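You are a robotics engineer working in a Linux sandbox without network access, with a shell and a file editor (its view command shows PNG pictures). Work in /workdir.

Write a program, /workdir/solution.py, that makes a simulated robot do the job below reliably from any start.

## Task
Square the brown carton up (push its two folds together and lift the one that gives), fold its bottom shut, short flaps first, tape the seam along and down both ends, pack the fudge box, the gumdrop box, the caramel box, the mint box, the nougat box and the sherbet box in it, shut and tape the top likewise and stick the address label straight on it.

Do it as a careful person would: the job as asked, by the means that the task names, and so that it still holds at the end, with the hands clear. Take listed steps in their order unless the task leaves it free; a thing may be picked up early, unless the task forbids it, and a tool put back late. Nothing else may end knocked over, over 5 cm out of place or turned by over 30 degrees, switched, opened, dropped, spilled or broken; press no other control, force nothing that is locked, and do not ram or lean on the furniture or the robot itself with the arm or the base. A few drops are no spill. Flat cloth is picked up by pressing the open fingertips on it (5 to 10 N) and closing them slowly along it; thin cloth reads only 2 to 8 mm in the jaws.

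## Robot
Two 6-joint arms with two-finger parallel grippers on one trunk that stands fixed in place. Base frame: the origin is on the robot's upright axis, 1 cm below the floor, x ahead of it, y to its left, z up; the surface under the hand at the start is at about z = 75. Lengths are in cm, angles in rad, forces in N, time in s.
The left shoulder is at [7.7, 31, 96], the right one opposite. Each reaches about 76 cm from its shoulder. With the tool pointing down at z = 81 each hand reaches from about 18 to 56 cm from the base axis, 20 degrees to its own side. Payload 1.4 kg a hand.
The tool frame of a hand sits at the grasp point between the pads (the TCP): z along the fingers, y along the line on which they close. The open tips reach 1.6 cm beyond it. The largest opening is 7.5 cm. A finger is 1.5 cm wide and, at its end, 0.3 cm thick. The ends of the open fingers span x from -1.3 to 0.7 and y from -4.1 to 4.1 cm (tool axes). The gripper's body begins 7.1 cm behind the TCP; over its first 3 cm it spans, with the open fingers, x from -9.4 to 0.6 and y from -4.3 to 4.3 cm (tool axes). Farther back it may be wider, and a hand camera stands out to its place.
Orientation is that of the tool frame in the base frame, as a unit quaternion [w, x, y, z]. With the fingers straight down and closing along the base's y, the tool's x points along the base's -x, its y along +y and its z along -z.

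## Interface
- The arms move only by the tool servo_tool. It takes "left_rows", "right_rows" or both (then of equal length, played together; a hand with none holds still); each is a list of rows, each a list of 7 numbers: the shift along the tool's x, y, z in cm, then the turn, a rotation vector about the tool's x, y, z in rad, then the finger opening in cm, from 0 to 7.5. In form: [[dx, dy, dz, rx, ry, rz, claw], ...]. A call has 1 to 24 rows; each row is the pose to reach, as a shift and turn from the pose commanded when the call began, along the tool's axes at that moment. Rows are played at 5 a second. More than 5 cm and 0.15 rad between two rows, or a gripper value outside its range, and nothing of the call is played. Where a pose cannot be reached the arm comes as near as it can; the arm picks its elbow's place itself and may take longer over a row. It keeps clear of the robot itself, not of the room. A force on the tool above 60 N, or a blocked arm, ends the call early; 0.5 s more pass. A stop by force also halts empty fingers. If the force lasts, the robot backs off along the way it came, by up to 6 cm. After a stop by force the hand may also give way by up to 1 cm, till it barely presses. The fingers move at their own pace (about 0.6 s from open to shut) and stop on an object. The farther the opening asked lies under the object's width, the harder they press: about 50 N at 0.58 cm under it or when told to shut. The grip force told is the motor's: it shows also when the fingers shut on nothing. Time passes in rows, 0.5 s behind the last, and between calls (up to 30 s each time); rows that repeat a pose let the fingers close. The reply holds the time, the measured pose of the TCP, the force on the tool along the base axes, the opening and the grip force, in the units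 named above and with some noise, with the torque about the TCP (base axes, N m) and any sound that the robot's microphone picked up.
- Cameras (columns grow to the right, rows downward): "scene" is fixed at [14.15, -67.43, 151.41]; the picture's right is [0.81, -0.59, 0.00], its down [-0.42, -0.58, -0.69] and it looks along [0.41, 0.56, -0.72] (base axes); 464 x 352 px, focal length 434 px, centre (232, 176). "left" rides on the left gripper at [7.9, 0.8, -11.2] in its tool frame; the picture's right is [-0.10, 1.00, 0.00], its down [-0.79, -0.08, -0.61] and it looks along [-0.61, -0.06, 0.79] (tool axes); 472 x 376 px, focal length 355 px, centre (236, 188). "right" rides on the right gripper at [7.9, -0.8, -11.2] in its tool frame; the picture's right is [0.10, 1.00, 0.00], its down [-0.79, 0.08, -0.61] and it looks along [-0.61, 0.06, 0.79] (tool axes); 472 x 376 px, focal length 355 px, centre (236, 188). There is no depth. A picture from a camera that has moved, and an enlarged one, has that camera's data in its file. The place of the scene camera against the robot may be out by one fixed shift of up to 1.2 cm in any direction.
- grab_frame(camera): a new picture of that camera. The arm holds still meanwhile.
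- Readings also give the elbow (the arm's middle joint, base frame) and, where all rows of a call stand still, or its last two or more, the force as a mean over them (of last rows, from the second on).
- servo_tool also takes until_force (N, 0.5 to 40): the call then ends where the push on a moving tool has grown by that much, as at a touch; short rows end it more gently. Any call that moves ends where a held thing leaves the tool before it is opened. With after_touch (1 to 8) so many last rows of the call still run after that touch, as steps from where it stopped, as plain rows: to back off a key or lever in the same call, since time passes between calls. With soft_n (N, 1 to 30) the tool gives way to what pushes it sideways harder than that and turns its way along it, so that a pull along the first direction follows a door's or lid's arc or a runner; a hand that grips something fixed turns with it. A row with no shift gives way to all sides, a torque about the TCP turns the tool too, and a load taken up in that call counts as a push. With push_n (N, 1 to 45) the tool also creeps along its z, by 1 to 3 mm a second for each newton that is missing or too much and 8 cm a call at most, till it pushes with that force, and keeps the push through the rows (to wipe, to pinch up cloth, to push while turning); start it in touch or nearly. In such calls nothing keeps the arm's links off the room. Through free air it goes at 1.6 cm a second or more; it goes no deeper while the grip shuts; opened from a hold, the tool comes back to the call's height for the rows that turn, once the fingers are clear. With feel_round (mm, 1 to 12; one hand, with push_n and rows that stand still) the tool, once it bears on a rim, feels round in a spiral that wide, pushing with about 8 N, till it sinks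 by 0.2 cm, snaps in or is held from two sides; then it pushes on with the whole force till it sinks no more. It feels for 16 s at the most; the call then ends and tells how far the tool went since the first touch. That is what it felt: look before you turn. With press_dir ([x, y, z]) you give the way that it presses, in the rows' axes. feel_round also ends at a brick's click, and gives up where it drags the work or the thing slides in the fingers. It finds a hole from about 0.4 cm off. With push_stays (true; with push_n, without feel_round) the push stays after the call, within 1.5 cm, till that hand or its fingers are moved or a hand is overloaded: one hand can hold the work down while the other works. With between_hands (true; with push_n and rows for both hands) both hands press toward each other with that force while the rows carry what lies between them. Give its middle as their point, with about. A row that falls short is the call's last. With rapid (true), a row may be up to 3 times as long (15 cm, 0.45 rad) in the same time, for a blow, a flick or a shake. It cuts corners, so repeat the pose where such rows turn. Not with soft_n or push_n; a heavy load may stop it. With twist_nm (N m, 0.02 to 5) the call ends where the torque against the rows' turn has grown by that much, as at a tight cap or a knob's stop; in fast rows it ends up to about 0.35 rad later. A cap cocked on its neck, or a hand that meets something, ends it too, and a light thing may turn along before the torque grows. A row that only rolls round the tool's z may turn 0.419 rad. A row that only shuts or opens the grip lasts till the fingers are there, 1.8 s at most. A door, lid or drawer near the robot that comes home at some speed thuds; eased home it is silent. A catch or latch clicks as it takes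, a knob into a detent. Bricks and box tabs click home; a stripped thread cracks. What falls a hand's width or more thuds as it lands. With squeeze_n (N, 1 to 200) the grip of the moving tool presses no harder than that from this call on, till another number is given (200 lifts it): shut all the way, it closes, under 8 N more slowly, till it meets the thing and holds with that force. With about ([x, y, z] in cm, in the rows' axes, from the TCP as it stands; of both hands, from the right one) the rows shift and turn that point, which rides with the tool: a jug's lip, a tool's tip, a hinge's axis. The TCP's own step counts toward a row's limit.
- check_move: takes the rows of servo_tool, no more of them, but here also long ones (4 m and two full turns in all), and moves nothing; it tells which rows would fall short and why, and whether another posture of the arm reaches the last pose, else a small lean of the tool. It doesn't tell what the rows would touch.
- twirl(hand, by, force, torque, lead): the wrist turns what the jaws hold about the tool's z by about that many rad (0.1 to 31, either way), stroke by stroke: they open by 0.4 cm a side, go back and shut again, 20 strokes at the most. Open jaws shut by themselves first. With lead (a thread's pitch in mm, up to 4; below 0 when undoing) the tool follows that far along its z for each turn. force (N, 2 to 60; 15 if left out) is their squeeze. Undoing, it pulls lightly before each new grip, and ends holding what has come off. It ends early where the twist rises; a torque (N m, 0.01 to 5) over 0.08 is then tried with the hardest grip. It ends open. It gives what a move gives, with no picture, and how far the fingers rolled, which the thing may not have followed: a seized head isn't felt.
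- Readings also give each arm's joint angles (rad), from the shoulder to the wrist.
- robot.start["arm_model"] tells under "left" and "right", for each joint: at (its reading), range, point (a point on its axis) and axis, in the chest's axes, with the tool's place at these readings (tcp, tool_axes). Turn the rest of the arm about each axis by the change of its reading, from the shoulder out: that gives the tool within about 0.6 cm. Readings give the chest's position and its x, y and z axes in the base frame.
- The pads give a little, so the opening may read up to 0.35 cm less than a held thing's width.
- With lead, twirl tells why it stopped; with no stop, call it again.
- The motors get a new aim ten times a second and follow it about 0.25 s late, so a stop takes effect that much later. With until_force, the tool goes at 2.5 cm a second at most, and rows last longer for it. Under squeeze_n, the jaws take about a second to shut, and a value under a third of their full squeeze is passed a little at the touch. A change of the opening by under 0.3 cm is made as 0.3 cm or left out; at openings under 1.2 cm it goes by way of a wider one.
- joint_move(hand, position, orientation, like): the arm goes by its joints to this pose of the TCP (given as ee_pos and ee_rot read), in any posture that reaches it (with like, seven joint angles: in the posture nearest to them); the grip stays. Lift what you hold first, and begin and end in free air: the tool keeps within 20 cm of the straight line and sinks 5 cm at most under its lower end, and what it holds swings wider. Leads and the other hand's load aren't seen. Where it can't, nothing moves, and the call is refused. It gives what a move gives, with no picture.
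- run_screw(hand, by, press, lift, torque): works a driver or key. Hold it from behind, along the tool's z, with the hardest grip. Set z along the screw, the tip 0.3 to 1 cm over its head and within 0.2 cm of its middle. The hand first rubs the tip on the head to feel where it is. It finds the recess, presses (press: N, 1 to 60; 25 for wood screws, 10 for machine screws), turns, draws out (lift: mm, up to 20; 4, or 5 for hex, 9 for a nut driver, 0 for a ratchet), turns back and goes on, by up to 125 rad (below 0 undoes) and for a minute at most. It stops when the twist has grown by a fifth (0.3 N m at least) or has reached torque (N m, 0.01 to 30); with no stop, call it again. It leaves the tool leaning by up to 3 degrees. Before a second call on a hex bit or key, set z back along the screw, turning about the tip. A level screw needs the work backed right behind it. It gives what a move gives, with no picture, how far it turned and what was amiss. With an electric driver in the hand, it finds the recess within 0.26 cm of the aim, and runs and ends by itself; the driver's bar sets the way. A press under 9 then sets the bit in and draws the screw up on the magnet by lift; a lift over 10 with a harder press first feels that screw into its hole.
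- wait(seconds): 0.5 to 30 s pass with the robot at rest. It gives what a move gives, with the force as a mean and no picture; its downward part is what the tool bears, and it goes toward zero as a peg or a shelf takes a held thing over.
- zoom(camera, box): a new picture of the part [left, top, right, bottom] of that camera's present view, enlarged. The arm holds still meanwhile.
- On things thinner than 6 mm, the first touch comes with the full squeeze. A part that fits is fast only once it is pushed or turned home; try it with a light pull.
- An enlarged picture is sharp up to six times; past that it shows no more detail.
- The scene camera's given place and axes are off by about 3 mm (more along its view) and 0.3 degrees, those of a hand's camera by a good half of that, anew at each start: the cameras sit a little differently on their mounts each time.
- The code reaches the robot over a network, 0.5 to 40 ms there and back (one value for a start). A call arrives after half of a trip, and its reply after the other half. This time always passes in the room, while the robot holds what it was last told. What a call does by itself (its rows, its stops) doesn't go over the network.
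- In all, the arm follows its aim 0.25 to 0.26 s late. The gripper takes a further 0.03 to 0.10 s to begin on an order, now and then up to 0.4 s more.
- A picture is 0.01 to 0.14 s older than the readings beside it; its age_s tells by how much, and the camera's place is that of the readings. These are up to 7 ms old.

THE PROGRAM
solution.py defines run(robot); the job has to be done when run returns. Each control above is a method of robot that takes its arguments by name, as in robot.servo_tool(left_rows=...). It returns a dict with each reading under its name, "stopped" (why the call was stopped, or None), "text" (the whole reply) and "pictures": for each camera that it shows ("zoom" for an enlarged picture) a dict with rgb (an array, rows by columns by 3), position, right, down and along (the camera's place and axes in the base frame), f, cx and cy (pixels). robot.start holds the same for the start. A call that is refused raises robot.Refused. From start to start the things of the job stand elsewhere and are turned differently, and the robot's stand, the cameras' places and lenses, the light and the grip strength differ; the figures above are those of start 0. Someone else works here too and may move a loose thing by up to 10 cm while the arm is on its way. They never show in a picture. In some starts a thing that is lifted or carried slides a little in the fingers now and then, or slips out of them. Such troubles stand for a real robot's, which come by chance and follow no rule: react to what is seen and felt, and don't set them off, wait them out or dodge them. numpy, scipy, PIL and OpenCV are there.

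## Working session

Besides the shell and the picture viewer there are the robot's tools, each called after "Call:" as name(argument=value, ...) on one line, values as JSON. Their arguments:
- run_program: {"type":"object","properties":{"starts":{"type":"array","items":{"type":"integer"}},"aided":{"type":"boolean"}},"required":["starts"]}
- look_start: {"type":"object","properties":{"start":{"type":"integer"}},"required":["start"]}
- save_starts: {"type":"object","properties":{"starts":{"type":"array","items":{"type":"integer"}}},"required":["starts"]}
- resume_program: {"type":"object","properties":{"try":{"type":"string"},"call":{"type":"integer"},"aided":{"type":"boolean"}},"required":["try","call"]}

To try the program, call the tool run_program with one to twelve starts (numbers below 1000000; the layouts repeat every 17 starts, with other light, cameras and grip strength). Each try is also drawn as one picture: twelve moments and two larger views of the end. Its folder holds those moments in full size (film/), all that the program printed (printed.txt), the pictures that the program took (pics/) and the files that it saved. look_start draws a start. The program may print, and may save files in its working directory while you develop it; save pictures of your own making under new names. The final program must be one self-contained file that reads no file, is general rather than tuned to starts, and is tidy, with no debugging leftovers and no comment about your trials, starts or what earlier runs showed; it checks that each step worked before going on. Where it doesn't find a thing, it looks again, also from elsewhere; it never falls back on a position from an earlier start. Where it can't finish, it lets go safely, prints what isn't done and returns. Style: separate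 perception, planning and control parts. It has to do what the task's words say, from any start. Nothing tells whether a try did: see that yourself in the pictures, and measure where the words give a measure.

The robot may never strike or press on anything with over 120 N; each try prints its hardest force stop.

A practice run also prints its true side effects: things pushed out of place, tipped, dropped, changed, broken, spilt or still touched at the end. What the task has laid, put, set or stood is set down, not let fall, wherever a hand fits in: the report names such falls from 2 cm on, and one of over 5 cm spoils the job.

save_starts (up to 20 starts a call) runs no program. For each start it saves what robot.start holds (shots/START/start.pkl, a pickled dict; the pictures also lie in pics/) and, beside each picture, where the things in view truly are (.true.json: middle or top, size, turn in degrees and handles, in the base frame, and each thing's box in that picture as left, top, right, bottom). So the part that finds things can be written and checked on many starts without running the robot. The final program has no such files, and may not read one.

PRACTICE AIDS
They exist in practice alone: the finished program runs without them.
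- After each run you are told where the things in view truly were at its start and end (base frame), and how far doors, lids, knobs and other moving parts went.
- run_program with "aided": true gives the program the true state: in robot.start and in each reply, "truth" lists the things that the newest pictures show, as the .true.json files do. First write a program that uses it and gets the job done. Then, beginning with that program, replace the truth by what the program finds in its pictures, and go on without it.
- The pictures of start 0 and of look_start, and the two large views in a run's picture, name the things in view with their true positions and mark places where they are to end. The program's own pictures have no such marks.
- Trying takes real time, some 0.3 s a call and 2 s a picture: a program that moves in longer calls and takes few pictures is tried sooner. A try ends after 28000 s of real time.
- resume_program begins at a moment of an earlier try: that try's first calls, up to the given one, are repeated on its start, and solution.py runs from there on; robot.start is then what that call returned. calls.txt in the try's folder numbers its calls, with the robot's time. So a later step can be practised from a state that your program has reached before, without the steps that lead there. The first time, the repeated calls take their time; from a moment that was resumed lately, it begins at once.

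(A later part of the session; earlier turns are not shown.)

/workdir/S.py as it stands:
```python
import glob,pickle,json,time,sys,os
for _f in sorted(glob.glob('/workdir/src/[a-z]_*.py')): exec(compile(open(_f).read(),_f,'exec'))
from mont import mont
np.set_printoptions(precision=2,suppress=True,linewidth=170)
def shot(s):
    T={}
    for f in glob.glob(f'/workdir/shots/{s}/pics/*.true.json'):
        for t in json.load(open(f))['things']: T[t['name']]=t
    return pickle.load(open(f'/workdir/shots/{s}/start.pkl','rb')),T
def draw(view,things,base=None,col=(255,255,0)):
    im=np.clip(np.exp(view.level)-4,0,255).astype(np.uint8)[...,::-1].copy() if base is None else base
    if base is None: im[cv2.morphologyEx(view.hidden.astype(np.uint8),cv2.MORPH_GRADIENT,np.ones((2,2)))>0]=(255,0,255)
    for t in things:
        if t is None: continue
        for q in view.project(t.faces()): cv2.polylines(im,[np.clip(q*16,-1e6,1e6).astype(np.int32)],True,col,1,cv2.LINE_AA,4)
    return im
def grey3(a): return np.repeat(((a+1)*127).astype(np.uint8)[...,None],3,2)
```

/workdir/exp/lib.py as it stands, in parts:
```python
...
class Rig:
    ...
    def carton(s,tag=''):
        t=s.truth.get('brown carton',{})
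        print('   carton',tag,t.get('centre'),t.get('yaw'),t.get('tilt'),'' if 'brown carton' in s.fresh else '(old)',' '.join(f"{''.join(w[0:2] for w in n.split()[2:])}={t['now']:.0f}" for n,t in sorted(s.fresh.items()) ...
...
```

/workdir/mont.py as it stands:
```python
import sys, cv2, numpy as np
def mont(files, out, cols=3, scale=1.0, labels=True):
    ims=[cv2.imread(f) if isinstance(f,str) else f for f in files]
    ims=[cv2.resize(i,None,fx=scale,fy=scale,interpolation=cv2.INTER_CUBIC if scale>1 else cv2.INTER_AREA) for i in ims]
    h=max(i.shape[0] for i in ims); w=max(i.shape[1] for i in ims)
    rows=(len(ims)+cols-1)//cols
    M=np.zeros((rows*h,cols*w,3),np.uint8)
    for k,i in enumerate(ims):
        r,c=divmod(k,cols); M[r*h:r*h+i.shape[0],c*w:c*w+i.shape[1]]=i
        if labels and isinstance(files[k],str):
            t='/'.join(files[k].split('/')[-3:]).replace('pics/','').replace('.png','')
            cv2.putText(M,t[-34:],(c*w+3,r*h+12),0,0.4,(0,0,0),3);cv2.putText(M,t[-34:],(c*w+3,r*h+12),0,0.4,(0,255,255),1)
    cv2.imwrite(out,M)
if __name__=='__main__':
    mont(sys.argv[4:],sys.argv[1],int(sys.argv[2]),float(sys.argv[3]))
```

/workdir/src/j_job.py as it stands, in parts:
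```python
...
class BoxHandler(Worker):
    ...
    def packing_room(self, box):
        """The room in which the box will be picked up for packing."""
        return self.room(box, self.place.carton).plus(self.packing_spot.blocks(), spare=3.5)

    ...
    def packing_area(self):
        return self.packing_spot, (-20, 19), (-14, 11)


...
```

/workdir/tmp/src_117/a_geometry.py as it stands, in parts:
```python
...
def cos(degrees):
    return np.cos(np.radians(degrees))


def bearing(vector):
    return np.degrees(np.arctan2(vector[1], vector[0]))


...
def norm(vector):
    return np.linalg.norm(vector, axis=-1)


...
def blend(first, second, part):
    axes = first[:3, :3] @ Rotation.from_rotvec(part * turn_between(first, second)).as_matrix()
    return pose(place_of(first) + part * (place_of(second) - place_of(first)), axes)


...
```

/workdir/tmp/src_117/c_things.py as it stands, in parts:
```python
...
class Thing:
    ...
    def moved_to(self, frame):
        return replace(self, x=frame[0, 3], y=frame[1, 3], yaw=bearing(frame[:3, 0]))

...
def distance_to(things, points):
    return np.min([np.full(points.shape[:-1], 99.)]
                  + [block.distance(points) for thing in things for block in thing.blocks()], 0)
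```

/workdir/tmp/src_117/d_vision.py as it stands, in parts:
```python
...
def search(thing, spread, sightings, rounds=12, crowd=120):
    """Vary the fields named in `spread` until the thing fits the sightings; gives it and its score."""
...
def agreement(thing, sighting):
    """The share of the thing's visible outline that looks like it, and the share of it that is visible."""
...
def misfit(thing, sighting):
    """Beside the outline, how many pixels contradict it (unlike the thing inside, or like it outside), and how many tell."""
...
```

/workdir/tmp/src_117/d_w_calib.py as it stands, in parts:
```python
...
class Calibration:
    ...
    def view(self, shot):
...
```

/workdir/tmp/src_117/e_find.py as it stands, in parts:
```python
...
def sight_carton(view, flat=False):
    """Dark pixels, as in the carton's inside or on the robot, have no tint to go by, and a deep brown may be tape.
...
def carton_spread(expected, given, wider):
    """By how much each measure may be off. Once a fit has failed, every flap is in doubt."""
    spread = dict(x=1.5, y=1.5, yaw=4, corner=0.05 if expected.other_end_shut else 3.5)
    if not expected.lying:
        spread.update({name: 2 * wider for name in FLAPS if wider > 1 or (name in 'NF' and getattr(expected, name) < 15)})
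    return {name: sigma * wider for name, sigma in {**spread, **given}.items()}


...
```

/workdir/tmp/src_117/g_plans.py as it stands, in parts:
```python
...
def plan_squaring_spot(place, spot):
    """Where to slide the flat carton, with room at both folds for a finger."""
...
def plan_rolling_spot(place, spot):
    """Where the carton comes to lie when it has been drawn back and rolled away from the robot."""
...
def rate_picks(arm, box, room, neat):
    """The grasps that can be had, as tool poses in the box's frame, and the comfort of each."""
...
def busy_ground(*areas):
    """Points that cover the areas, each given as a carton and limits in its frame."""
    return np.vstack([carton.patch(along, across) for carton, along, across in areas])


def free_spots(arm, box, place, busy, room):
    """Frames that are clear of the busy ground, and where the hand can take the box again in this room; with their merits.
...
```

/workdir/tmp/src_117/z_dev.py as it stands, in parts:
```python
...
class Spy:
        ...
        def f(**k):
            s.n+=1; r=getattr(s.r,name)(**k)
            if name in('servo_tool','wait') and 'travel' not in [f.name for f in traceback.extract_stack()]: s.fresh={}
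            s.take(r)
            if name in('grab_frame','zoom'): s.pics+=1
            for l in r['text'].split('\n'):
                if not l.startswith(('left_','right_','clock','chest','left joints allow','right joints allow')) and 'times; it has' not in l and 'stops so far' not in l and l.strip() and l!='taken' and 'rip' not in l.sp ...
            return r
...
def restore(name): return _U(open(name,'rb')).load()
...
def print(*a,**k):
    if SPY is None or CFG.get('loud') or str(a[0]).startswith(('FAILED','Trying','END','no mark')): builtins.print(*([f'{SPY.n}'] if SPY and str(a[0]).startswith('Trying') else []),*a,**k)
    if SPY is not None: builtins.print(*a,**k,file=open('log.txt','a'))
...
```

```bash
cd /workdir && grep -v "let_go\|draw_back\|sync\|lower" runs/117_start174/log.txt | cut -c1-130 | sed -n '8,75p'; ./show gather_boxes lies_well park_box fetch_box nudge_box drag_box tow_box | grep -v '^# '
```

```text
   102 fudge (30.7,8.1,109) [8.2 5.3 3.5] (array([-0.1,  0.3, -0.1]), 0, [5.4, 8.3, 3.5])
   122 gripped [(5.37, 3.8), (5.98, 0.1)]
   123 . take_box:9 | l tip -25.6 -10.0 6.5 lag 0.2 0.4 0.5 F 1 -0 -3 g5.4/3
   128 . move_box:10 | l tip -60.3 10.8 6.0 lag 0.1 -0.3 -0.0 F -0 1 -1 g7.5/0
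   136 mint (44.6,27.7,-62) [7.2 4.6 2.2] (array([0. , 0.1, 0. ]), 1, [4.7, 7.3, 2.3])
   157 gripped [(4.66, 3.6), (5.98, 0.2)]
   158 . take_box:9 | l tip -45.6 3.6 6.5 lag 0.1 0.2 0.3 F -1 1 -3 g4.7/4
   163 . move_box:10 | l tip -59.7 -2.9 5.9 lag -0.0 -0.1 0.0 F -0 0 -3 g7.5/0
   171 gumdrop (42.8,8.9,-9) [8.  5.1 2.9] (array([0.1, 0.1, 0. ]), 1, [5.2, 8.1, 2.9])
   192 gripped [(5.17, 4.7), (5.98, 0.1)]
   193 . take_box:9 | l tip -27.5 2.7 6.5 lag 0.1 0.3 0.4 F 1 2 -3 g5.2/4
   198 . move_box:10 | l tip -50.6 0.4 5.7 lag -0.0 0.0 0.1 F -0 0 -0 g7.5/0
   206 sherbet (54.8,23.5,-108) [7.5 5.  3.1] (array([-0.1,  0.2, -0.1]), 1, [5.0, 7.5, 3.1])
   227 gripped [(4.96, 5.1), (5.98, 0.0)]
   228 . take_box:9 | l tip -43.3 13.5 6.2 lag 0.0 0.3 0.5 F -1 -1 -1 g5.0/5
   233 . move_box:10 | l tip -49.6 12.1 5.7 lag 0.1 0.1 0.1 F -1 -0 -1 g7.5/0
   239 nougat (59.7,2.2,-74) [8.2 4.5 2.9] (array([ 0.1, -0.2,  0. ]), 0, [4.6, 8.3, 2.9])
   260 gripped [(4.53, 4.1), (5.98, 0.1)]
   261 . take_box:9 | l tip -20.8 19.2 5.9 lag 0.2 0.4 0.9 F -0 -2 -3 g4.5/4
   266 . move_box:10 | l tip -40.8 18.6 5.8 lag 0.2 0.1 0.1 F 0 2 -2 g7.5/0
   274 nougat (58.5,21.8,-9) [8.1 4.5 2.8] (array([-0.1,  0.1,  0. ]), 0, [4.6, 8.3, 2.9])
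   295 gripped [(4.53, 4.3), (5.98, 0.0)]
   296 . take_box:9 | l tip -40.9 17.7 6.0 lag 0.1 0.6 0.9 F 1 0 -2 g4.5/4
   301 . move_box:10 | l tip -40.7 18.8 5.9 lag 0.1 0.0 -0.1 F -0 0 -2 g7.5/0
   309 nougat (59.3,21.7,-9) [8.1 4.5 2.9] (array([0.1, 0.1, 0. ]), 0, [4.6, 8.3, 2.9])
   330 gripped [(4.53, 4.2), (5.98, 0.1)]
   331 . take_box:9 | l tip -40.7 18.5 6.0 lag -0.0 0.6 0.9 F -0 -0 -2 g4.5/5
   336 . move_box:10 | l tip -40.7 18.6 5.9 lag 0.1 0.1 -0.0 F 0 -0 -0 g7.5/0
   344 nougat (59.2,21.8,-8) [8.1 4.5 2.8] (array([0.2, 0.1, 0. ]), 1, [4.6, 8.3, 2.9])
   348 . drag_box:5 | l tip -41.1 18.0 3.0 lag -0.2 -1.1 -1.4 F 1 -1 4 g0.0/41
   349 . drag_box:7 | l tip -38.0 3.3 2.9 lag -0.1 -2.2 -1.2 F -1 5 2 g0.0/42
   350 . drag_box:8 | l tip -37.8 3.3 6.7 lag 0.0 0.1 0.2 F 0 1 -1 g0.0/41
   359 nougat (44.6,19.4,-9) [8.1 4.5 2.8] (array([0.1, 0.1, 0. ]), 0, [4.6, 8.3, 2.9])
   380 gripped [(4.52, 4.3), (5.98, 0.0)]
   381 . take_box:9 | l tip -38.0 4.0 6.6 lag 0.0 0.4 0.3 F 1 1 -2 g4.5/4
   386 . move_box:10 | l tip -40.6 18.8 5.9 lag 0.1 -0.0 -0.0 F 1 3 -2 g7.5/0
   394 nougat (59.0,21.5,-9) [8.  4.5 2.8] (array([0.1, 0. , 0. ]), 0, [4.6, 8.3, 2.9])
   413 gripped [(4.52, 4.1), (5.98, 0.0)]
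   414 . take_box:9 | l tip -40.7 18.2 6.1 lag 0.1 0.6 0.8 F 2 1 -4 g4.5/5
   419 . move_box:10 | l tip -40.6 18.9 5.8 lag 0.1 -0.1 0.0 F 2 4 -2 g7.5/0
   427 nougat (58.9,21.5,-9) [8.1 4.5 2.8] (array([-0. ,  0.1,  0. ]), 0, [4.6, 8.3, 2.9])
   448 gripped [(4.52, 4.0), (5.98, 0.0)]
   449 . take_box:9 | l tip -40.7 18.1 6.2 lag 0.1 0.5 0.7 F -0 -1 -3 g4.5/4
   454 . move_box:10 | l tip -40.6 18.8 6.1 lag 0.0 -0.0 -0.2 F 1 4 -1 g7.5/0
   462 nougat (59.2,21.5,-9) [8.2 4.5 2.9] (array([-0. ,  0.1,  0. ]), 0, [4.6, 8.3, 2.9])
   481 gripped [(4.54, 3.2), (5.98, 0.1)]
   482 . take_box:9 | l tip -40.5 18.4 6.0 lag -0.0 0.5 0.8 F -0 -2 -2 g4.5/3
   487 . move_box:10 | l tip -40.5 18.8 6.1 lag -0.1 -0.0 -0.2 F 1 3 -0 g7.5/0
   495 nougat (59.3,21.4,-9) [8.2 4.6 2.9] (array([0.1, 0.2, 0. ]), 0, [4.6, 8.3, 2.9])
   518 gripped [(4.52, 5.0), (5.98, 0.0)]
   519 . take_box:9 | l tip -40.4 18.5 6.2 lag -0.1 0.6 0.6 F -0 -1 -1 g4.5/5
   524 . move_box:10 | l tip -40.5 18.8 5.9 lag -0.1 -0.0 -0.1 F -1 2 -0 g7.5/0
   532 nougat (59.2,21.4,-9) [8.2 4.5 2.9] (array([0.1, 0.1, 0. ]), 0, [4.6, 8.3, 2.9])
   550 gripped [(4.53, 4.7), (5.98, 0.1)]
   551 . tow_box:6 | l tip -37.1 5.8 1.1 lag -0.0 -0.1 -0.2 F -0 2 -2 g4.5/4
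   553 . tow_box:9 | l tip -37.3 5.4 4.9 lag 0.1 0.3 -0.0 F -1 -0 -3 g7.5/0
   561 nougat (44.5,19.0,-9) [8.2 4.5 2.9] (array([0.1, 0.2, 0. ]), 0, [4.6, 8.3, 2.9])
   590 gripped [(7.5, 0.1), (4.93, 3.4)]
   591 . take_box:9 | r tip -37.3 3.9 6.4 lag -0.3 0.4 1.1 F -1 0 -2 g4.7/7
   597 . move_box:10 | r tip -15.6 -5.5 7.0 lag -0.2 0.1 0.4 F 0 -3 -1 g7.5/0
   603 nougat (35.3,-3.6,114) [7.9 4.4 2.8] (array([-0. , -0.1, -0.1]), -1, [4.6, 8.3, 2.9])
   608 . drag_box:5 | l tip -14.6 -4.7 3.6 lag -0.2 -0.1 -1.0 F 0 0 5 g0.0/38
   609 . drag_box:7 | l tip -20.1 -4.7 3.7 lag -1.6 -0.6 -1.0 F 4 3 4 g0.0/38
   610 . drag_box:8 | l tip -20.7 -5.5 7.4 lag -0.0 0.4 0.3 F -0 -1 -2 g0.0/38
   617 nougat (35.5,1.2,117) [8.  4.5 2.8] (array([-0.1,  0. ,  0.1]), 1, [4.6, 8.3, 2.9])
   636 gripped [(4.54, 4.0), (7.47, 0.0)]
   637 . take_box:9 | l tip -18.9 -4.9 7.3 lag 0.2 0.5 0.5 F -0 0 -2 g4.5/4
   642 . move_box:10 | l tip -40.6 18.7 6.0 lag 0.0 0.0 -0.2 F -0 1 -2 g7.5/0
    def gather_boxes(self):
        """Take the boxes off the ground that the carton will need, and bring them within the left hand's reach."""
        place, goal = self.place, plan_squaring_spot(self.place, self.spot)
        ways = [place.carton.moved_to(blend(place.carton.frame, goal.frame, part)) for part in (0, 0.3, 0.6, 1)]
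        busy = busy_ground(*((way, (-21, 21), (-14.5, 14.5)) for way in ways[1:]), *((way, (-25, -21), (-5, 3)) for way in ways),
                           (goal, (-25, 5), (-16, 16)), (goal, (-31, -25), (-6, 6)), (self.spot, (-21, 19), (-14, 14)),
                           (plan_rolling_spot(place, self.spot), (-14, 14), (-26, 11)), self.packing_area())
        for name in 2 * sorted(BOXES, key=lambda name: norm(place.boxes[name].place - place_of(self.hands.arm['left'].base))):
            self.until(lambda: self.lies_well(name, busy), lambda: self.fetch_box(name, busy), self.eyes.check_boxes, tries=20)
    def lies_well(self, name, busy):
        box = self.place.boxes[name]
        grasps, comfort = rate_picks(self.hands.arm['left'], box, self.packing_room(box), neat=False)
        steep = grasps[:, 2, 2] < -cos(50)
        return distance_to([box], busy).min() > 0 and box.table < self.place.table + CARD and (comfort[steep] > 0.05).any()
    def park_box(self, name, busy):
        box = self.place.boxes[name]
        self.move_box(name, 'left', *free_spots(self.hands.arm['left'], box, self.place, busy, self.packing_room(box)))
    def fetch_box(self, name, busy):
        """Bring a box to where the left hand reaches it well or, failing that, a stage nearer.

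        The easiest way is taken; one that has been tried on this box before counts for less.
        """
        arms, place, box = self.hands.arm, self.place, self.eyes.look_at_box(name)
        ways = {'left': lambda: self.park_box(name, busy),
                'right': lambda: self.move_box(name, 'right', *handover_spots(box, place.carton)),
                'drag': lambda: self.drag_box(name),
                'tow': lambda: self.tow_box(name),
                'nudge': lambda: self.nudge_box(name)}
        ease = {**rate_hands(arms, box, place, self.room_round(box)), 'drag': 0.03, 'tow': -0.3, 'nudge': -0.4}
        for way in sorted(ease, key=lambda way: {'drag': 0.35, 'tow': 0.15}.get(way, 0.07) * self.tried[name, way] - ease[way]):
            self.tried[name, way] += 1
            with contextlib.suppress(NoWay):
                return ways[way]()
            self.tried[name, way] -= 1
        raise NoWay(f'there is no way to get at the {name} box')
    def nudge_box(self, name):
        self.place.boxes[name] = self.nudge(*plan_box_nudge(self.hands.arm, self.place.boxes[name], self.place))
    def drag_box(self, name):
        hands, box = self.hands, self.place.boxes[name]
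        hand, goal, (hover, *tools, clear) = plan_drag(hands.arm, box, self.place)
        self.hover_alone(hand, hover, 0)
        tools = pose(place_of(hover - hands.tool(hand))) @ np.array(tools)
        hands.move(**{hand: [tools[0], hands.pressing(hand, tools[0], -self.BEAR * UP)]}, step=0.8)
        self.place.boxes[name] = goal
        hands.move(**{hand: hands.pressing(hand, tools[1:], self.BEAR * (0.4 * unit(goal.place - box.place) - UP))}, step=0.8)
        hands.move(**{hand: [tools[-1], clear]}, step=1.2)
    def tow_box(self, name):
        hands, box = self.hands, self.place.boxes[name]
        hand, goal, (hover, pick, *tools, clear) = plan_tow(hands.arm, box, self.place)
        self.hover_alone(hand, hover, OPEN)
        if hands.lower(hand, pick, [3.6, 0]) > 1.3 or not hands.grip_gently(hand, box.width_in(pick), box.size[1]):
            raise Trouble(f'the fingers do not catch the {name} box')
        hands.move(**{hand: tools}, step=0.8)
        self.place.boxes[name] = goal
        hands.grip(**{hand: OPEN})
        hands.move(**{hand: clear})
```

```bash
cd /workdir && export PYTHONPATH=$PYTHONPATH:.:tmp OMP_NUM_THREADS=1 OPENBLAS_NUM_THREADS=1 && ./show free_spots rate_picks packing_room move_box plan_transfer check_boxes | grep -v '^# '; cat > tmp/lw.py <<'EOF'
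from S import *
job=restore('runs/117_start174/fail.pkl'); place=job.place; arms=job.hands.arm
goal=plan_squaring_spot(place, job.spot)
ways = [place.carton.moved_to(blend(place.carton.frame, goal.frame, part)) for part in (0, 0.3, 0.6, 1)]
busy = busy_ground(*((way, (-21, 21), (-14.5, 14.5)) for way in ways[1:]), *((way, (-25, -21), (-5, 3)) for way in ways),(goal, (-25, 5), (-16, 16)), (goal, (-31, -25), (-6, 6)), (job.spot, (-21, 19), (-14, 14)),(plan_rolling_spot(place, job.spot), (-14, 14), (-26, 11)), job.packing_area())
for n,b in place.boxes.items(): print(n,b.place.round(1),round(float(b.yaw)))
print(job.packing_spot.place,job.packing_spot.yaw)
for x,y,yaw in ((59.2,21.5,-9),(59.2,22,-9),(59.2,22.5,-9),(59.2,21.5,-15),(59.2,21.5,0),(59.3,19.7,-2)):
    place.boxes['nougat']=box=replace(place.boxes['nougat'],x=x,y=y,yaw=yaw)
    grasps, comfort = rate_picks(arms['left'], box, job.packing_room(box), neat=False); steep = grasps[:, 2, 2] < -cos(50)
    print(x,y,yaw,distance_to([box], busy).min().round(1),comfort[steep].max().round(2),comfort.max().round(2))
g=free_spots(arms['left'], box, place, busy, job.packing_room(box)); print(len(g[0]))
for F,m in list(zip(*g))[:8]: print(F[:2,3],round(bearing(F[:2,0])),m.round(2))
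EOF
python tmp/lw.py
```

```text
def free_spots(arm, box, place, busy, room):
    """Frames that are clear of the busy ground, and where the hand can take the box again in this room; with their merits.

    Best are those that allow the pitches needed for packing, and then the outermost, as they leave space for more boxes.
    """
    x, y, turn = grid(np.arange(20, 66, 1.5), np.arange(14, 66, 1.5), np.arange(-90, 90, 22.5))
    boxes = replace(box, x=x, y=y, table=place.table, yaw=bearing([x - 6, y - 30]) + turn)
    space = distance_to(place.things(box), boxes.patch((-4, 4), (-4, 4), 4)).min(1)
    apart, inside, reach = cdist(boxes.place, busy).min(1) - 4.5, place.inside_edges(boxes.place), np.hypot(x - 6, y - 30)
    merit = (0.08 * np.minimum(space, 2) + 0.005 * np.minimum(apart, 22) + 0.03 * np.minimum(inside, 5)
             - 0.015 * np.abs(reach - np.clip(reach, 27, 47)) - 0.4 * sin(turn) ** 2)
    free = np.flatnonzero((space > 0.7) & (apart > 0) & (inside > 3.5))
    picks = boxes.frame[free, None] @ box_grasps(box, 0, *grid([-18, -36, 6, -48], [0, 180]))
    possible = rate_paths(arm, from_above(picks.reshape(-1, 4, 4), 5), room, OPEN, 0).reshape(-1, 4, 2).max(2) > 0.1
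    merit[free] += 0.2 * possible[:, :2].sum(1)
    free = free[possible.any(1)]
    best = free[np.argsort(-merit[free])[:200:1 + (len(free) > 100)]]
    return np.concatenate([boxes.frame[best], boxes.frame[best] @ rot_z(180)]), np.tile(merit[best], 2)
def rate_picks(arm, box, room, neat):
    """The grasps that can be had, as tool poses in the box's frame, and the comfort of each."""
    along, pitch, flip = grid(np.linspace(-1, 1, 7) * (box.size[0] / 2 - 1.7), np.arange(-78, 79, 6), [0, 180])
    roll, skew = grid([0], [0, -6, 6]) if neat else grid([0, -9, 9, -18, 18], [0, -7, 7, -14, 14, -21, 21])
    grasps = box_grasps(box, along[:, None], pitch[:, None], flip[:, None], roll, skew)
    fits = ((np.abs(along)[:, None] + box.size[1] / 2 * np.abs(sin(skew)) < box.size[0] / 2 - 1.6)
            & (box.size[1] + np.abs(sin(skew)) + 1.2 < OPEN * cos(skew) * cos(roll))
            & (OPEN * np.abs(sin(roll)) + 1.1 < box.size[2]))
    comfort = np.full(fits.shape, -np.inf)
    comfort[fits] = rate_paths(arm, from_above(box.frame @ grasps[fits], 5), room.plus(grasped=box.blocks()), OPEN, 0)
    comfort -= 0.022 * np.abs(roll) + 0.001 * skew ** 2
    usable = np.flatnonzero(np.isfinite(comfort).any(1))
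    return grasps[usable, comfort[usable].argmax(1)], (comfort.max(1) - 0.03 * along ** 2 - 0.001 * np.abs(pitch))[usable]
    def packing_room(self, box):
        """The room in which the box will be picked up for packing."""
        return self.room(box, self.place.carton).plus(self.packing_spot.blocks(), spare=3.5)
    def move_box(self, name, hand, goals, merits):
        hands, place, box = self.hands, self.place, self.place.boxes[name]
        room = self.room_round(box)
        index, pick, put = plan_transfer(hands.arm[hand], box, goals, merits, room, room, OPEN, neat=False)
        with self.carrying_box(name, hand, pick, box_load(box, inverse(put) @ goals[index])):
            hands.travel(hand, shift(z=5) @ put, self.room(box), step=3)
            if hands.lower(hand, put, [3.5, 0]) > 1.5:
                raise Trouble(f'something lies where the {name} box is to go')
        place.boxes[name] = box.set_at(goals[index])
        hands.grip(**{hand: OPEN})
        hands.move(**{hand: shift(z=5) @ put})
def plan_transfer(arm, box, goals, merits, room, goal_room, release, neat):
    """The index of the best goal frame, and the poses at which to take the box and to set it down there."""
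    grasps, comfort = rate_picks(arm, box, room, neat)
    puts = goals[:, None] @ grasps
    ease = rate_paths(arm, from_above(puts.reshape(-1, 4, 4), 5), goal_room, release, 0).reshape(puts.shape[:2])
    goal, grasp = np.unravel_index(best_of(ease + merits[:, None] + comfort, 'move the box'), ease.shape)
    return goal, box.frame @ grasps[grasp], puts[goal, grasp]
    def check_boxes(self):
        """Look over the boxes on the table, and find again those that do not show where they were."""
        boxes = self.place.boxes
        middle = np.mean([box.place for box in boxes.values()], 0)
        views = self.glance('left', middle, (38, 55), steepness=55) + [self.close_up(middle, 55)]
        for name, box in list(boxes.items()):
            seen = [agreement(box, Sighting(view, like_box(view, name, box.place))) for view in views]
            matches = [match for match, visible in seen if visible > 0.5]
            if box in self.fallen or max(matches, default=1) < 0.6:
                with contextlib.suppress(Trouble):
                    self.look_at_box(name)
fudge [51.5 41.  75.1] -166
nougat [58.6 18.7 75.1] 171
caramel [ 63.2 -11.2  75.1] 0
mint [38.  41.  75.1] 19
gumdrop [41.  32.  75.1] 3
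sherbet [53.  30.5 75.1] -179
[43.    5.5  75.06] -28.31250722518387
59.2 21.5 -9 0.1 0.22 0.22
59.2 22 -9 0.1 0.22 0.22
59.2 22.5 -9 0.6 0.22 0.22
59.2 21.5 -15 0.0 0.22 0.22
59.2 21.5 0 0.4 0.22 0.22
59.3 19.7 -2 0.1 0.2 0.2
200
[59.  21.5] -9 0.61
[60.5 21.5] -9 0.6
[59. 20.] -33 0.55
[60.5 21.5] -31 0.54
[60.5 36.5] 29 0.52
[59.  21.5] -32 0.5
[60.5 36.5] -16 0.5
[60.5 24.5] -28 0.47
```

```bash
cd /workdir && ./show distance_to Block look_at_carton | grep -v '^# '; sed -n '/^#18/,$p' runs/117_start181/log.txt | grep -v "let_go\|draw_back\|sync\|roll" | cut -c1-150 | tail -42
```

```text
def distance_to(things, points):
    return np.min([np.full(points.shape[:-1], 99.)]
                  + [block.distance(points) for thing in things for block in thing.blocks()], 0)
class Block:
    """A cuboid: the pose of its middle and half its size."""
    frame: np.ndarray
    half: np.ndarray

    def corners(self):
        return apply(self.frame, CORNERS * np.asarray(self.half)[..., None, :])

    def faces(self):
        """The four sides and the top."""
        return self.corners()[..., FACES, :]

    def distance(self, points):
        local = self.frame[:3, :3].T @ (np.reshape(points, (-1, 3)) - place_of(self.frame)).T
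        beyond = np.abs(local) - np.reshape(self.half, (3, 1))
        outside = np.sqrt(np.square(np.maximum(beyond, 0)).sum(0))
        return (outside + np.minimum(beyond.max(0), 0)).reshape(np.shape(points)[:-1])
    def look_at_carton(self, hands=HANDS, or_else=(), **spread):
        """Fit the carton anew; `spread` tells by how much its place and angles may differ from the belief.

        If the belief does not fit, the states `or_else` are tried as well.
        """
        belief, views = self.place.carton, []
        middle = belief.faces().reshape(-1, 3).mean(0)
        for wider in (1, 2, 4):
            for hand in hands:
                views += self.glance(hand, middle, np.add((34, 50), 2 * wider), views)
            sightings = [sight_carton(view) for view in views[-4:] + [self.close_up(middle, 44 + 6 * wider)]]
            for expected in (belief, *or_else):
                carton = fit_carton(expected, carton_spread(expected, spread, wider), sightings)
                if carton:
                    self.place.carton = carton
                    return carton
        raise Trouble('the carton is not as it should be')
      1206 [-13.6  -5.2  43.    5.5   1. ] [-13.3  -0.3  -5.7]
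   [1207] heard: snap
      1207 [-13.6  -6.2  55.    5.5   0.5] [-13.5   0.4  -5.7]
      1208 [-16.6  -6.2  55. ] [-16.7   0.3  -6.3]
      1209 [-17.6   8.   70. ] [-17.7   0.2   8. ]
   1210 . lift_off:4 | l tip -4.0 6.0 11.0 lag -0.1 0.0 -1.0 F -5 -4 2 g0.0/46
   [1216] stopped in row 9 (right hand): the held thing left the tool; the commanded pose is now the measured one
   1216 . lay_gun:3 | r tip 27.4 -56.1 4.0 lag 0.0 0.0 0.0 F 1 -1 2 g0.0/43
Trying again: a move was cut short (stopped in row 9 (right hand): the held thing left the tool; the commanded pose is now the measured one)
  1232 see(44.5,-10.3,-43) c88 N81 R106 F90 L96 | T(44.0,-10.2,-45) t0 c89 bt90 ft90 lt95 rt90
   tape [nan 27. 28. 54. 57. 59. 59. 60. 58. 55. 52. 54. 32. 32. 33.]
   1245 . take_gun:14 | r tip 29.2 -59.1 5.4 lag -0.1 -0.1 0.1 F -2 2 0 g7.5/0
   1247 . take_gun:17 | r tip 28.8 -59.4 0.6 lag 0.1 -0.0 0.0 F 2 -2 -1 g7.5/0
   1249 . take_gun:21 | r tip 29.1 -59.3 10.2 lag 0.5 0.3 1.7 F 0 -1 -6 g2.2/60
   1251 . lay_gun:3 | r tip 25.7 -56.5 0.5 lag 0.1 0.1 -0.0 F -2 0 1 g2.2/60
   1253 . lay_gun:6 | r tip 25.6 -56.5 9.1 lag 0.1 0.1 0.4 F 1 0 -2 g6.0/0
#19 tape the top @1253 5s
  1259 see(44.4,-10.2,-45) c88 N90 R106 F90 L96 | T(44.0,-10.2,-45) t0 c89 bt90 ft90 lt95 rt90
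   1264 label (45.8,-48.3,-4.6) b0 (array([ 46.1, -48.1,  82.1]), -4.0, [81.7, 81.8])
   1269 . take_label:7 | r tip 24.1 -27.3 7.5 lag -0.0 -0.3 0.0 F -0 -0 3 g4.0/0
   1273 . take_label:7 | r tip 23.6 -27.7 7.4 lag 0.2 -0.1 0.1 F 1 -1 1 g4.0/0
   1276 . take_label:11 | r tip 25.5 -26.2 17.2 lag 0.0 -0.0 -0.1 F -1 -1 -2 g0.0/60
   1279 . lay_label:11 | r tip 3.5 2.8 13.5 lag -0.0 0.0 0.1 F -3 -2 1 g0.0/60
   1282 label (47.4,-7.1,138.6) b44 (array([47. , -6.5, 87.1]), 137.0, [84.7, 88.7])
   1283 . lay_label:17 | r tip 1.7 2.9 18.9 lag -0.1 -0.1 0.1 F 0 1 -2 g0.0/60
   1284 . lay_label:11 | r tip 3.4 2.3 13.6 lag 0.0 0.0 -0.0 F -3 -1 2 g0.0/60
   1286 label (47.2,-7.1,134.0) b49 (array([46.9, -6.7, 87.1]), 133.0, [84.7, 88.8])
   1287 . lay_label:19 | r tip 3.7 2.4 11.7 lag 0.2 -0.0 -0.3 F -3 -3 1 g0.0/60
   1290 . hold_down:5 | l tip -4.6 4.2 14.0 lag -0.0 0.0 -0.0 F 2 0 0 g0.0/40 | r tip 3.7 2.4 11.8 lag 0.2 -0.0 -0.3 F -1 -2 2 g0.0/60
   1291 . hold_down:8 | l tip -5.2 4.4 10.3 lag -2.0 0.1 -3.3 F -4 -1 9 g0.0/39 | r tip 3.7 2.4 11.8 lag 0.2 -0.0 -0.3 F -1 -0 2 g0.0/60
   1292 . stick_label:10 | l tip -5.2 4.4 10.3 lag -2.0 0.1 -3.3 F -3 0 9 g0.0/39 | r tip 7.8 2.1 15.1 lag -0.0 0.1 0.4 F 1 0 -1 g1.4/0
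   1293 . lift_off:4 | l tip -4.7 4.4 11.2 lag -0.5 -0.0 -0.9 F 5 1 -0 g0.0/39
   1301 label (47.3,-7.2,134.0) b0 (array([47.2, -7. , 85.1]), 134.0, [84.7, 84.8])
   1313 . press_label_on:10 | l tip 5.1 4.1 12.5 lag -0.0 0.0 -0.0 F -2 0 -2 g0.0/46
   1320 . press_label_on:10 | l tip -4.9 2.9 12.8 lag -0.2 0.2 -0.4 F 4 -0 -1 g0.0/46
   1327 . press_label_on:10 | l tip 5.0 2.1 12.4 lag 0.0 -0.3 0.1 F 2 -1 -1 g0.0/46
   1334 . press_label_on:10 | l tip -5.1 1.0 12.6 lag -0.0 0.0 -0.1 F -0 0 -1 g0.0/46
   1342 . press_label_on:10 | l tip 5.2 5.5 12.4 lag -0.1 -0.3 0.1 F -2 -0 -1 g0.0/46
   1350 . press_label_on:10 | l tip -5.2 6.5 12.3 lag 0.1 -0.1 0.2 F -0 -1 -2 g0.0/46
   1358 . press_label_on:10 | l tip 5.4 7.3 12.7 lag -0.2 -0.0 -0.3 F 4 -0 -1 g0.0/46
FAILED stick the label on 1377 Trouble('the carton is not as it should be') look_at_carton:2255 < g:3445 < g:3457 < label:3355 < run:3546
   1378 end T(45.1,-11.0,-46) t0 c89 bt90 ft90 lt95 rt90
```

```bash
cd /workdir && export PYTHONPATH=$PYTHONPATH:.:tmp OMP_NUM_THREADS=1 OPENBLAS_NUM_THREADS=1 && ./show fit_carton sight_carton like_carton carton_spread | grep -v '^# '; ls runs/117_start181/look13*; cat lk.py | cut -c1-250; W=400 python lk.py 117:181 1377 2>&1 | tail
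```

```text
def fit_carton(expected, spread, sightings):
    """The carton that fits the sightings best, or None if they contradict even that one's outline."""
    carton, _ = search(expected, spread, sightings, rounds=6 + 2 * len(spread))
    carton = refine(carton, {name: min(sigma, 0.5 if name in ('x', 'y') else 2) for name, sigma in spread.items()}, sightings)
    match, visible = np.transpose([agreement(carton, sighting) for sighting in sightings])
    against, telling = np.sum([misfit(carton, sighting) for sighting in sightings], 0)
    if visible.sum() < 0.3 or match @ visible < 0.75 * visible.sum() or against > 0.09 * telling:
        return None
    return replace(carton, N=min(carton.N, 90), F=min(carton.F, 90))
def sight_carton(view, flat=False):
    """Dark pixels, as in the carton's inside or on the robot, have no tint to go by, and a deep brown may be tape.

    A dazzled camera shows the true brown only in the shade, and raised flaps as white as the table.
    """
    likeness = np.maximum(like_tint(view, view.brown, 0.13), np.minimum(like_tint(view, view.brown, 0.3, 1.5, 4), 0))
    if view.table_light > GLARE and not flat:
        likeness = np.maximum.reduce([likeness, like_tint(view, CARTON_TINT, 0.13), (view.light > GLARE) - 1])
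    return Sighting(view, likeness * ramp(view.light, 3.6, 4.1))
def carton_spread(expected, given, wider):
    """By how much each measure may be off. Once a fit has failed, every flap is in doubt."""
    spread = dict(x=1.5, y=1.5, yaw=4, corner=0.05 if expected.other_end_shut else 3.5)
    if not expected.lying:
        spread.update({name: 2 * wider for name in FLAPS if wider > 1 or (name in 'NF' and getattr(expected, name) < 15)})
    return {name: sigma * wider for name, sigma in {**spread, **given}.items()}
runs/117_start181/look1301.pkl
runs/117_start181/look1377.pkl
"""lk.py RUN[:start] call... [L]: montage of logged looks with the result drawn -> tmp/m.png (L: likeness too)"""
from S import *
W=int(os.environ.get("W",330)); rows=[]; like='L' in sys.argv
for n in sys.argv[1:]:
    if n=='L': continue
    if ':' in n or not rows and n[0]=='0': d=sorted(glob.glob('runs/'+n.replace(':','_start')+('' if ':' in n else '*')))[-1]; continue
    L=restore(f'{d}/look{int(n):04d}.pkl'); ims=[]; lk=[]; r=L['r']
    if not hasattr(r,'faces'): r={'look_at_gun':L['before'].gun,'look_at_label':L['before'].label}.get(L['name'],L['before'].carton)
    for s in L['shots'][-3:]:
        v=L['cal'].view(s); ims.append(cv2.resize(draw(v,[] if os.environ.get('RAW') else [r],s.picture['rgb'][...,::-1].copy()),(W,W*4//5)))
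        if like:
            l=sight_carton(v).likeness if isinstance(r,Carton) else like_gun(v) if isinstance(r,Gun) else like_paper(v,r) if isinstance(r,Label) else like_box(v.beside(L['before'].carton),L['a'][0],r.place)
            lk.append(cv2.resize(draw(v,[r],np.dstack([np.uint8(127*(l+1))]*3)),(W,W*4//5)))
    for im in (ims,lk):
        if im: rows.append(np.hstack(im+[im[0]*0]*(3-len(im))))
cv2.imwrite('tmp/m.png',np.vstack(rows))
```

View /workdir/tmp/m.png

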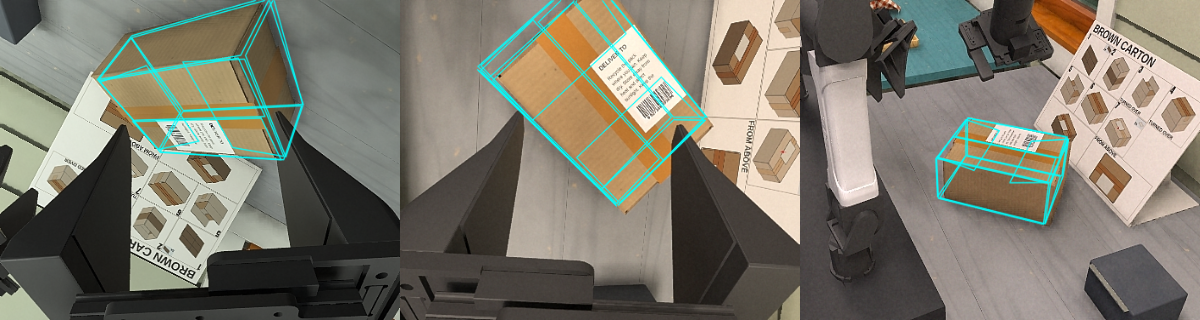

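```bash
cd /workdir && export PYTHONPATH=$PYTHONPATH:.:tmp OMP_NUM_THREADS=1 OPENBLAS_NUM_THREADS=1 && ./show misfit Sighting look_at_laid_label find_laid_label | grep -v '^# '; cat > tmp/fc.py <<'EOF'
"""margins of fit_carton's acceptance over logged looks"""
from S import *
from multiprocessing import Pool
def one(f):
    L=restore(f)
    if L['name']!='look_at_carton': return None
    c=L['r']; ss=[sight_carton(L['cal'].view(s)) for s in L['shots'][-3:]]; ok=hasattr(c,'faces')
    if not ok:
        e=L['before'].carton; c,_=search(e,carton_spread(e,{},1),ss,rounds=14)
    m,v=np.transpose([agreement(c,s) for s in ss]); a,t=np.sum([misfit(c,s) for s in ss],0)
    log=open(os.path.dirname(f)+'/log.txt').read(); n=int(f[-8:-4]); import re
    step=sum(int(x)<n for x in re.findall(r'^#\d+ .*@(\d+)',log,re.M))
    return f[5:-4],step,ok,len(L['shots']),round(float(m@v/v.sum()),2),round(float(a/t),3)
R=[r for r in Pool(2).map(one,sorted(f for p in sys.argv[1:] for f in glob.glob(f'runs/{p}_*/look*.pkl'))) if r]
for s in sorted({r[1] for r in R}):
    q=[r for r in R if r[1]==s]; print(s,len(q),'match',np.percentile([r[4] for r in q],[0,10,50]),'against',(100*np.percentile([r[5] for r in q],[50,90,100])).round(1),[r[0][9:]+f' {r[3]}' for r in q if r[3]>3 or not r[2]])
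EOF
time python tmp/fc.py 116 117
```

```text
def misfit(thing, sighting):
    """Beside the outline, how many pixels contradict it (unlike the thing inside, or like it outside), and how many tell."""
    view, likeness = sighting.view, sighting.likeness[::3, ::3]
    seen = apply(inverse(view.frame), thing.faces())
    inside = beyond_outline(seen, view.rays(view.lattice(3)).reshape(-1, 3)).reshape(likeness.shape) < 0
    inside = cv2.morphologyEx(inside.astype(np.uint8), cv2.MORPH_CLOSE, np.ones((5, 5)))
    depth = np.subtract(*(cv2.distanceTransform(mask, cv2.DIST_L2, 3) for mask in (inside, 1 - inside)))
    likeness = likeness * (np.abs(np.abs(depth) * 3 * np.percentile(norm(seen), 20) / view.focal - 1.4) < 0.7)
    return (likeness * np.sign(depth) < -0.5).sum(), (np.abs(likeness) > 0.5).sum()
class Sighting:
    """What one view says about one thing.

    `likeness` gives for each pixel how much it looks like the thing: from -1, over 0 where the
    picture cannot tell, to 1.
    """

    def __init__(self, view, likeness):
        self.view = view
        self.likeness = np.where(view.hidden, np.maximum(likeness, 0), likeness).astype(np.float32)

    def attend(self, points, slack):
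        """Prepare to score guesses that lie within `slack` of the points."""
        view = self.view
        self.density = view.focal / norm(points.mean(0) - place_of(view.frame))
        pixels = view.project(points)
        low = np.clip(pixels.min(0) - slack * self.density, 0, view.size - 1)
        high = np.clip(pixels.max(0) + slack * self.density, low + 1, view.size)
        step = max(1., np.sqrt(np.prod(high - low) / 1500))
        spots = np.stack(grid(np.arange(low[0], high[0], step), np.arange(low[1], high[1], step)), -1)
        spots += np.random.default_rng(0).uniform(-0.5, 0.5, spots.shape) * step
        self.rays = view.rays(spots)
        self.gains = view.sample(cv2.GaussianBlur(self.likeness, (0, 0), step / 4), spots) * (step / self.density) ** 2
        slopes = [cv2.Sobel(view.level, cv2.CV_32F, *order, scale=1 / 8) for order in ((1, 0), (0, 1))]
        reach = max(1, int(0.2 * self.density))
        self.edges = np.stack([cv2.GaussianBlur(
            cv2.dilate(ramp(np.abs(slopes[0] * np.float32(cos(angle)) + slopes[1] * np.float32(sin(angle))).max(-1),
                            0.015, 0.06) * ~view.hidden, np.ones((2 * reach + 1,) * 2)), (0, 0), reach)
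            for angle in range(0, 180, 30)]) - 0.3 * ~view.hidden

    def score(self, faces):
        """For each guess: the area of likeness that it covers, and the length of edges that it explains."""
        seen = apply(inverse(self.view.frame), faces)
        area = (beyond_outline(seen, self.rays) < 0) @ self.gains
        starts = seen.reshape(len(seen), -1, 1, 3)
        runs = np.roll(seen, -1, -2).reshape(starts.shape) - starts
        points = starts + runs * np.linspace(0.1, 0.9, 5)[:, None]
        pixels = self.view.pixels(points)
        ways = pixels[:, :, 3:4] - pixels[:, :, 2:3]
        bins = np.rint(np.arctan2(ways[..., 0], -ways[..., 1]) * 6 / np.pi).astype(int) % 6
        index = np.clip(np.rint(pixels), 0, self.view.size - 1).astype(int)
        shown = self.view.shows(pixels) & ~covered(seen, points.reshape(len(seen), -1, 3)).reshape(pixels.shape[:-1])
        length = (self.edges[bins, index[..., 1], index[..., 0]] * shown * norm(ways)).sum((1, 2)) / self.density
        return area + 0.3 * length

    def contour(self, near=None, most=250):
        """Rays along the border of what looks like the thing, where nothing hides it."""
        inside = (self.likeness > 0).astype(np.uint8)
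        inside = cv2.morphologyEx(inside, cv2.MORPH_OPEN, np.ones((3, 3)))
        border = (inside > cv2.erode(inside, np.ones((3, 3)))) & (cv2.erode(self.likeness, np.ones((5, 5))) < -0.4)
        pixels = np.argwhere(border & ~self.view.hidden)[:, ::-1]
        smooth = cv2.GaussianBlur(self.likeness, (0, 0), 1.)
        slope = np.stack([self.view.sample(cv2.Sobel(smooth, cv2.CV_32F, *order, scale=1 / 8), pixels)
                          for order in ((1, 0), (0, 1))], -1)
        depth = np.clip(self.view.sample(smooth, pixels) / (norm(slope) + 1e-6), -2, 2)
        rays = self.view.rays(pixels - depth[:, None] * unit(slope))
        if near is not None:
            faces, slack = near
            seen = apply(inverse(self.view.frame), faces)
            rays = rays[np.abs(beyond_outline(seen, rays)) * norm(seen).mean() < slack]
        return rays[::len(rays) // most + 1]
    def look_at_laid_label(self, expected):
        middle, views = place_of(expected.face), []
        for _ in range(2):
            views += self.glance('left', middle, (19, 34), views, steepness=25)
            label = find_laid_label(expected, views + [self.close_up(middle, 26)])
            if label:
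                return label
        raise Trouble('the label is not on the carton')
def find_laid_label(expected, views):
    return fit_seed(expected, dict(x=1.2, y=1.2, yaw=6, bent=0.1 + expected.bent / 3), views,
                    lambda view: like_paper(view, expected))[0]
3 88 match [0.98 0.99 0.99] against [0.8 2.  5.7] []
4 24 match [0.98 0.98 0.99] against [2.  2.9 4.4] []
5 94 match [0.97 0.98 0.99] against [1.5 2.3 3.4] []
6 94 match [0.97 0.98 0.99] against [1.2 2.1 3.4] []
7 31 match [0.97 0.97 0.98] against [1.4 2.9 3.1] []
8 31 match [0.96 0.97 0.98] against [2.  3.4 7. ] ['163/look0607 6', '170/look0658 6']
9 21 match [0.98 0.98 0.98] against [1.9 2.8 3.6] []
10 21 match [0.97 0.98 0.98] against [2.3 3.2 4.2] []
11 21 match [0.92 0.94 0.96] against [2.  3.5 4.5] []
12 21 match [0.87 0.89 0.93] against [2.4 3.6 4.8] []
13 21 match [0.84 0.87 0.93] against [1.6 2.6 3.5] []
14 21 match [0.81 0.85 0.91] against [2.2 2.9 3.9] []
15 21 match [0.8  0.84 0.91] against [1.6 3.2 3.9] []
16 21 match [0.78 0.82 0.9 ] against [1.8 3.2 3.8] []
17 117 match [0.85 0.87 0.92] against [1.9 3.3 6.3] []
18 81 match [0.93 0.96 0.98] against [1.  3.3 8.8] []
19 33 match [0.96 0.96 0.98] against [1.1 2.7 3.3] []
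20 42 match [0.78 0.79 0.97] against [ 1.7  5.3 11.3] ['179/look1379 6', '181/look1377 9']
real	0m34.230s
user	0m47.193s
sys	0m8.690s
```

```bash
cd /workdir && export PYTHONPATH=$PYTHONPATH:.:tmp OMP_NUM_THREADS=1 OPENBLAS_NUM_THREADS=1 && sed -n '/^#19/,$p' runs/117_start175/log.txt | grep -v "let_go\|draw_back\|sync\|roll" | cut -c1-170 | head -32; L=$(ls runs/117_start175/look1[01]*.pkl | tail -8 | sed 's/.*look//;s/.pkl//' | tr '\n' ' '); echo $L
```

```text
#19 tape the top @1030 5s
  1035 see(44.9,-7.5,-36) c91 N90 R99 F90 L93 | T(44.7,-7.5,-37) t0 c89 bt90 ft90 lt92 rt90
   1040 label (59.3,-38.7,6.2) b0 (array([ 58.8, -38.6,  81.1]), 6.0, [80.5, 80.6])
   1044 . take_label:7 | r tip 26.4 -18.4 7.2 lag -0.1 0.0 0.0 F 0 -0 1 g4.0/0
   1048 . take_label:7 | r tip 25.8 -18.9 6.8 lag 0.2 0.3 0.4 F 1 -0 -1 g4.0/0
   1051 . take_label:11 | r tip 27.7 -17.0 16.7 lag 0.1 -0.1 -0.0 F 1 1 -3 g0.0/56
   1054 . lay_label:11 | r tip 3.7 -5.4 12.6 lag 0.1 0.0 -0.0 F -2 -0 2 g0.0/57
   1057 label (41.5,-10.2,144.4) b20 (array([ 41.4, -10.2,  85.4]), 145.0, [83.5, 86.2])
   1058 . lay_label:17 | r tip 1.6 -5.4 18.9 lag 0.1 0.0 -0.0 F -3 -1 -0 g0.0/57
   1059 . lay_label:11 | r tip 4.8 -5.4 12.6 lag 0.0 0.0 -0.1 F -1 -0 0 g0.0/56
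   1061 label (42.5,-10.8,143.7) b21 (array([ 42.4, -10.9,  85.4]), 144.0, [83.5, 86.2])
   1062 . lay_label:19 | r tip 5.0 -5.4 11.4 lag 0.1 0.0 0.0 F -3 1 1 g0.0/57
   1065 . hold_down:5 | l tip -4.5 -4.2 13.4 lag 0.1 0.1 0.5 F 2 1 0 g0.0/44 | r tip 5.0 -5.4 11.4 lag 0.1 0.0 -0.0 F -3 -0 0 g0.0/57
   1066 . hold_down:8 | l tip -4.8 -3.8 10.0 lag -1.5 0.7 -2.8 F 3 1 12 g0.0/45 | r tip 5.0 -5.4 11.4 lag 0.0 0.0 0.0 F -3 0 0 g0.0/57
   1067 . stick_label:10 | l tip -4.8 -3.9 10.0 lag -1.4 0.8 -2.8 F 3 1 10 g0.0/45 | r tip 9.0 -5.3 15.2 lag 0.0 -0.0 0.2 F 0 -0 -1 g1.4/0
   1068 . lift_off:4 | l tip -4.7 -4.0 10.3 lag -0.1 0.1 -0.3 F -3 0 -2 g0.0/45
   1076 label (42.6,-10.9,144.9) b-0 (array([ 42.5, -11. ,  84.1]), 145.0, [83.5, 83.6])
   1088 . press_label_on:10 | l tip 5.4 -3.8 12.2 lag -0.1 -0.2 0.2 F -2 0 -2 g0.0/46
   1096 . press_label_on:10 | l tip -4.9 -5.3 12.4 lag 0.0 -0.0 0.1 F -2 1 -2 g0.0/46
   1104 . press_label_on:10 | l tip 5.3 -6.1 12.3 lag 0.1 -0.1 0.1 F -0 -1 -2 g0.0/46
   1112 . press_label_on:10 | l tip -4.8 -7.6 12.4 lag -0.1 0.2 -0.0 F 2 -0 -1 g0.0/46
   1120 . press_label_on:10 | l tip 5.4 -2.9 12.3 lag -0.1 -0.0 0.1 F 3 -1 -1 g0.0/46
   1128 . press_label_on:10 | l tip -4.8 -2.1 12.5 lag -0.1 0.1 -0.1 F -0 -0 -0 g0.0/46
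   1136 . press_label_on:10 | l tip 5.3 -0.8 12.4 lag -0.1 0.0 0.0 F -2 1 -1 g0.0/46
  1144 see(46.2,-6.8,-30) c91 N90 R99 F90 L93 | T(46.2,-7.0,-30) t0 c89 bt90 ft90 lt92
   1147 label (42.6,-10.9,144.9) b-0 (array([ 42.6, -11. ,  84.1]), 145.0, [83.5, 83.6])
#20 stick the labe @1147 5s
   1154 . take_gun:14 | r tip 12.3 -47.8 5.5 lag -0.0 -0.1 0.0 F 0 0 1 g7.5/0
   1156 . take_gun:17 | r tip 12.2 -47.9 0.5 lag 0.1 -0.1 0.0 F -0 -0 2 g7.5/0
   1158 . take_gun:21 | r tip 12.4 -47.6 10.4 lag 0.8 0.1 1.1 F -1 1 -6 g2.2/60
   1160 . lay_gun:3 | r tip 11.1 -41.6 0.6 lag -0.0 0.1 -0.1 F -0 -1 2 g2.2/60
   1162 . lay_gun:6 | r tip 10.9 -41.5 9.4 lag 0.1 0.1 0.1 F -1 -1 -3 g6.0/0
1035 1040 1057 1061 1076 1144 1147 1152
```

```bash
cd /workdir && export PYTHONPATH=$PYTHONPATH:.:tmp OMP_NUM_THREADS=1 OPENBLAS_NUM_THREADS=1 && cat > tmp/lc.py <<'EOF'
from S import *
import re
for d in sorted(glob.glob('runs/11[2-9]_*')):
    log=open(d+'/log.txt').read(); m=re.search(r'^#19 .*@(\d+)',log,re.M)
    if not m: continue
    out=[]
    for f in sorted(glob.glob(d+'/look*.pkl')):
        if int(f[-8:-4])<=int(m[1]): continue
        L=restore(f); T=L['truth']; c=T.get('brown carton')
        if c and L['name']!='look_at_gun': out.append((L['name'][8:12],np.r_[c['middle'][:2],c.get('turn',c.get('turn_deg',0))] if 'middle' in c else c))
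    print(d[5:],*[f'{n}{(v-out[0][1]).round(1).tolist()}' for (n,v),(_,p) in zip(out[1:],out) if norm(v-p)>0.6])
EOF
python - <<'EOF'
from S import *
print(restore('runs/117_start175/look1057.pkl')['truth'].get('brown carton'))
EOF
python tmp/lc.py; W=400 python lk.py 117:175 1057 1147
```

```text
{'name': 'brown carton', 'centre': [50.6, 0.9, 78.3], 'size': [24.0, 10.1, 0.4], 'yaw': -30.0, 'tilt': 90, 'foot_top_z': [73.2, 83.3]}Traceback (most recent call last):
  File "/workdir/tmp/lc.py", line 11, in <module>
    print(d[5:],*[f'{n}{(v-out[0][1]).round(1).tolist()}' for (n,v),(_,p) in zip(out[1:],out) if norm(v-p)>0.6])
                                                                                                      ~^~
TypeError: unsupported operand type(s) for -: 'dict' and 'dict'
```

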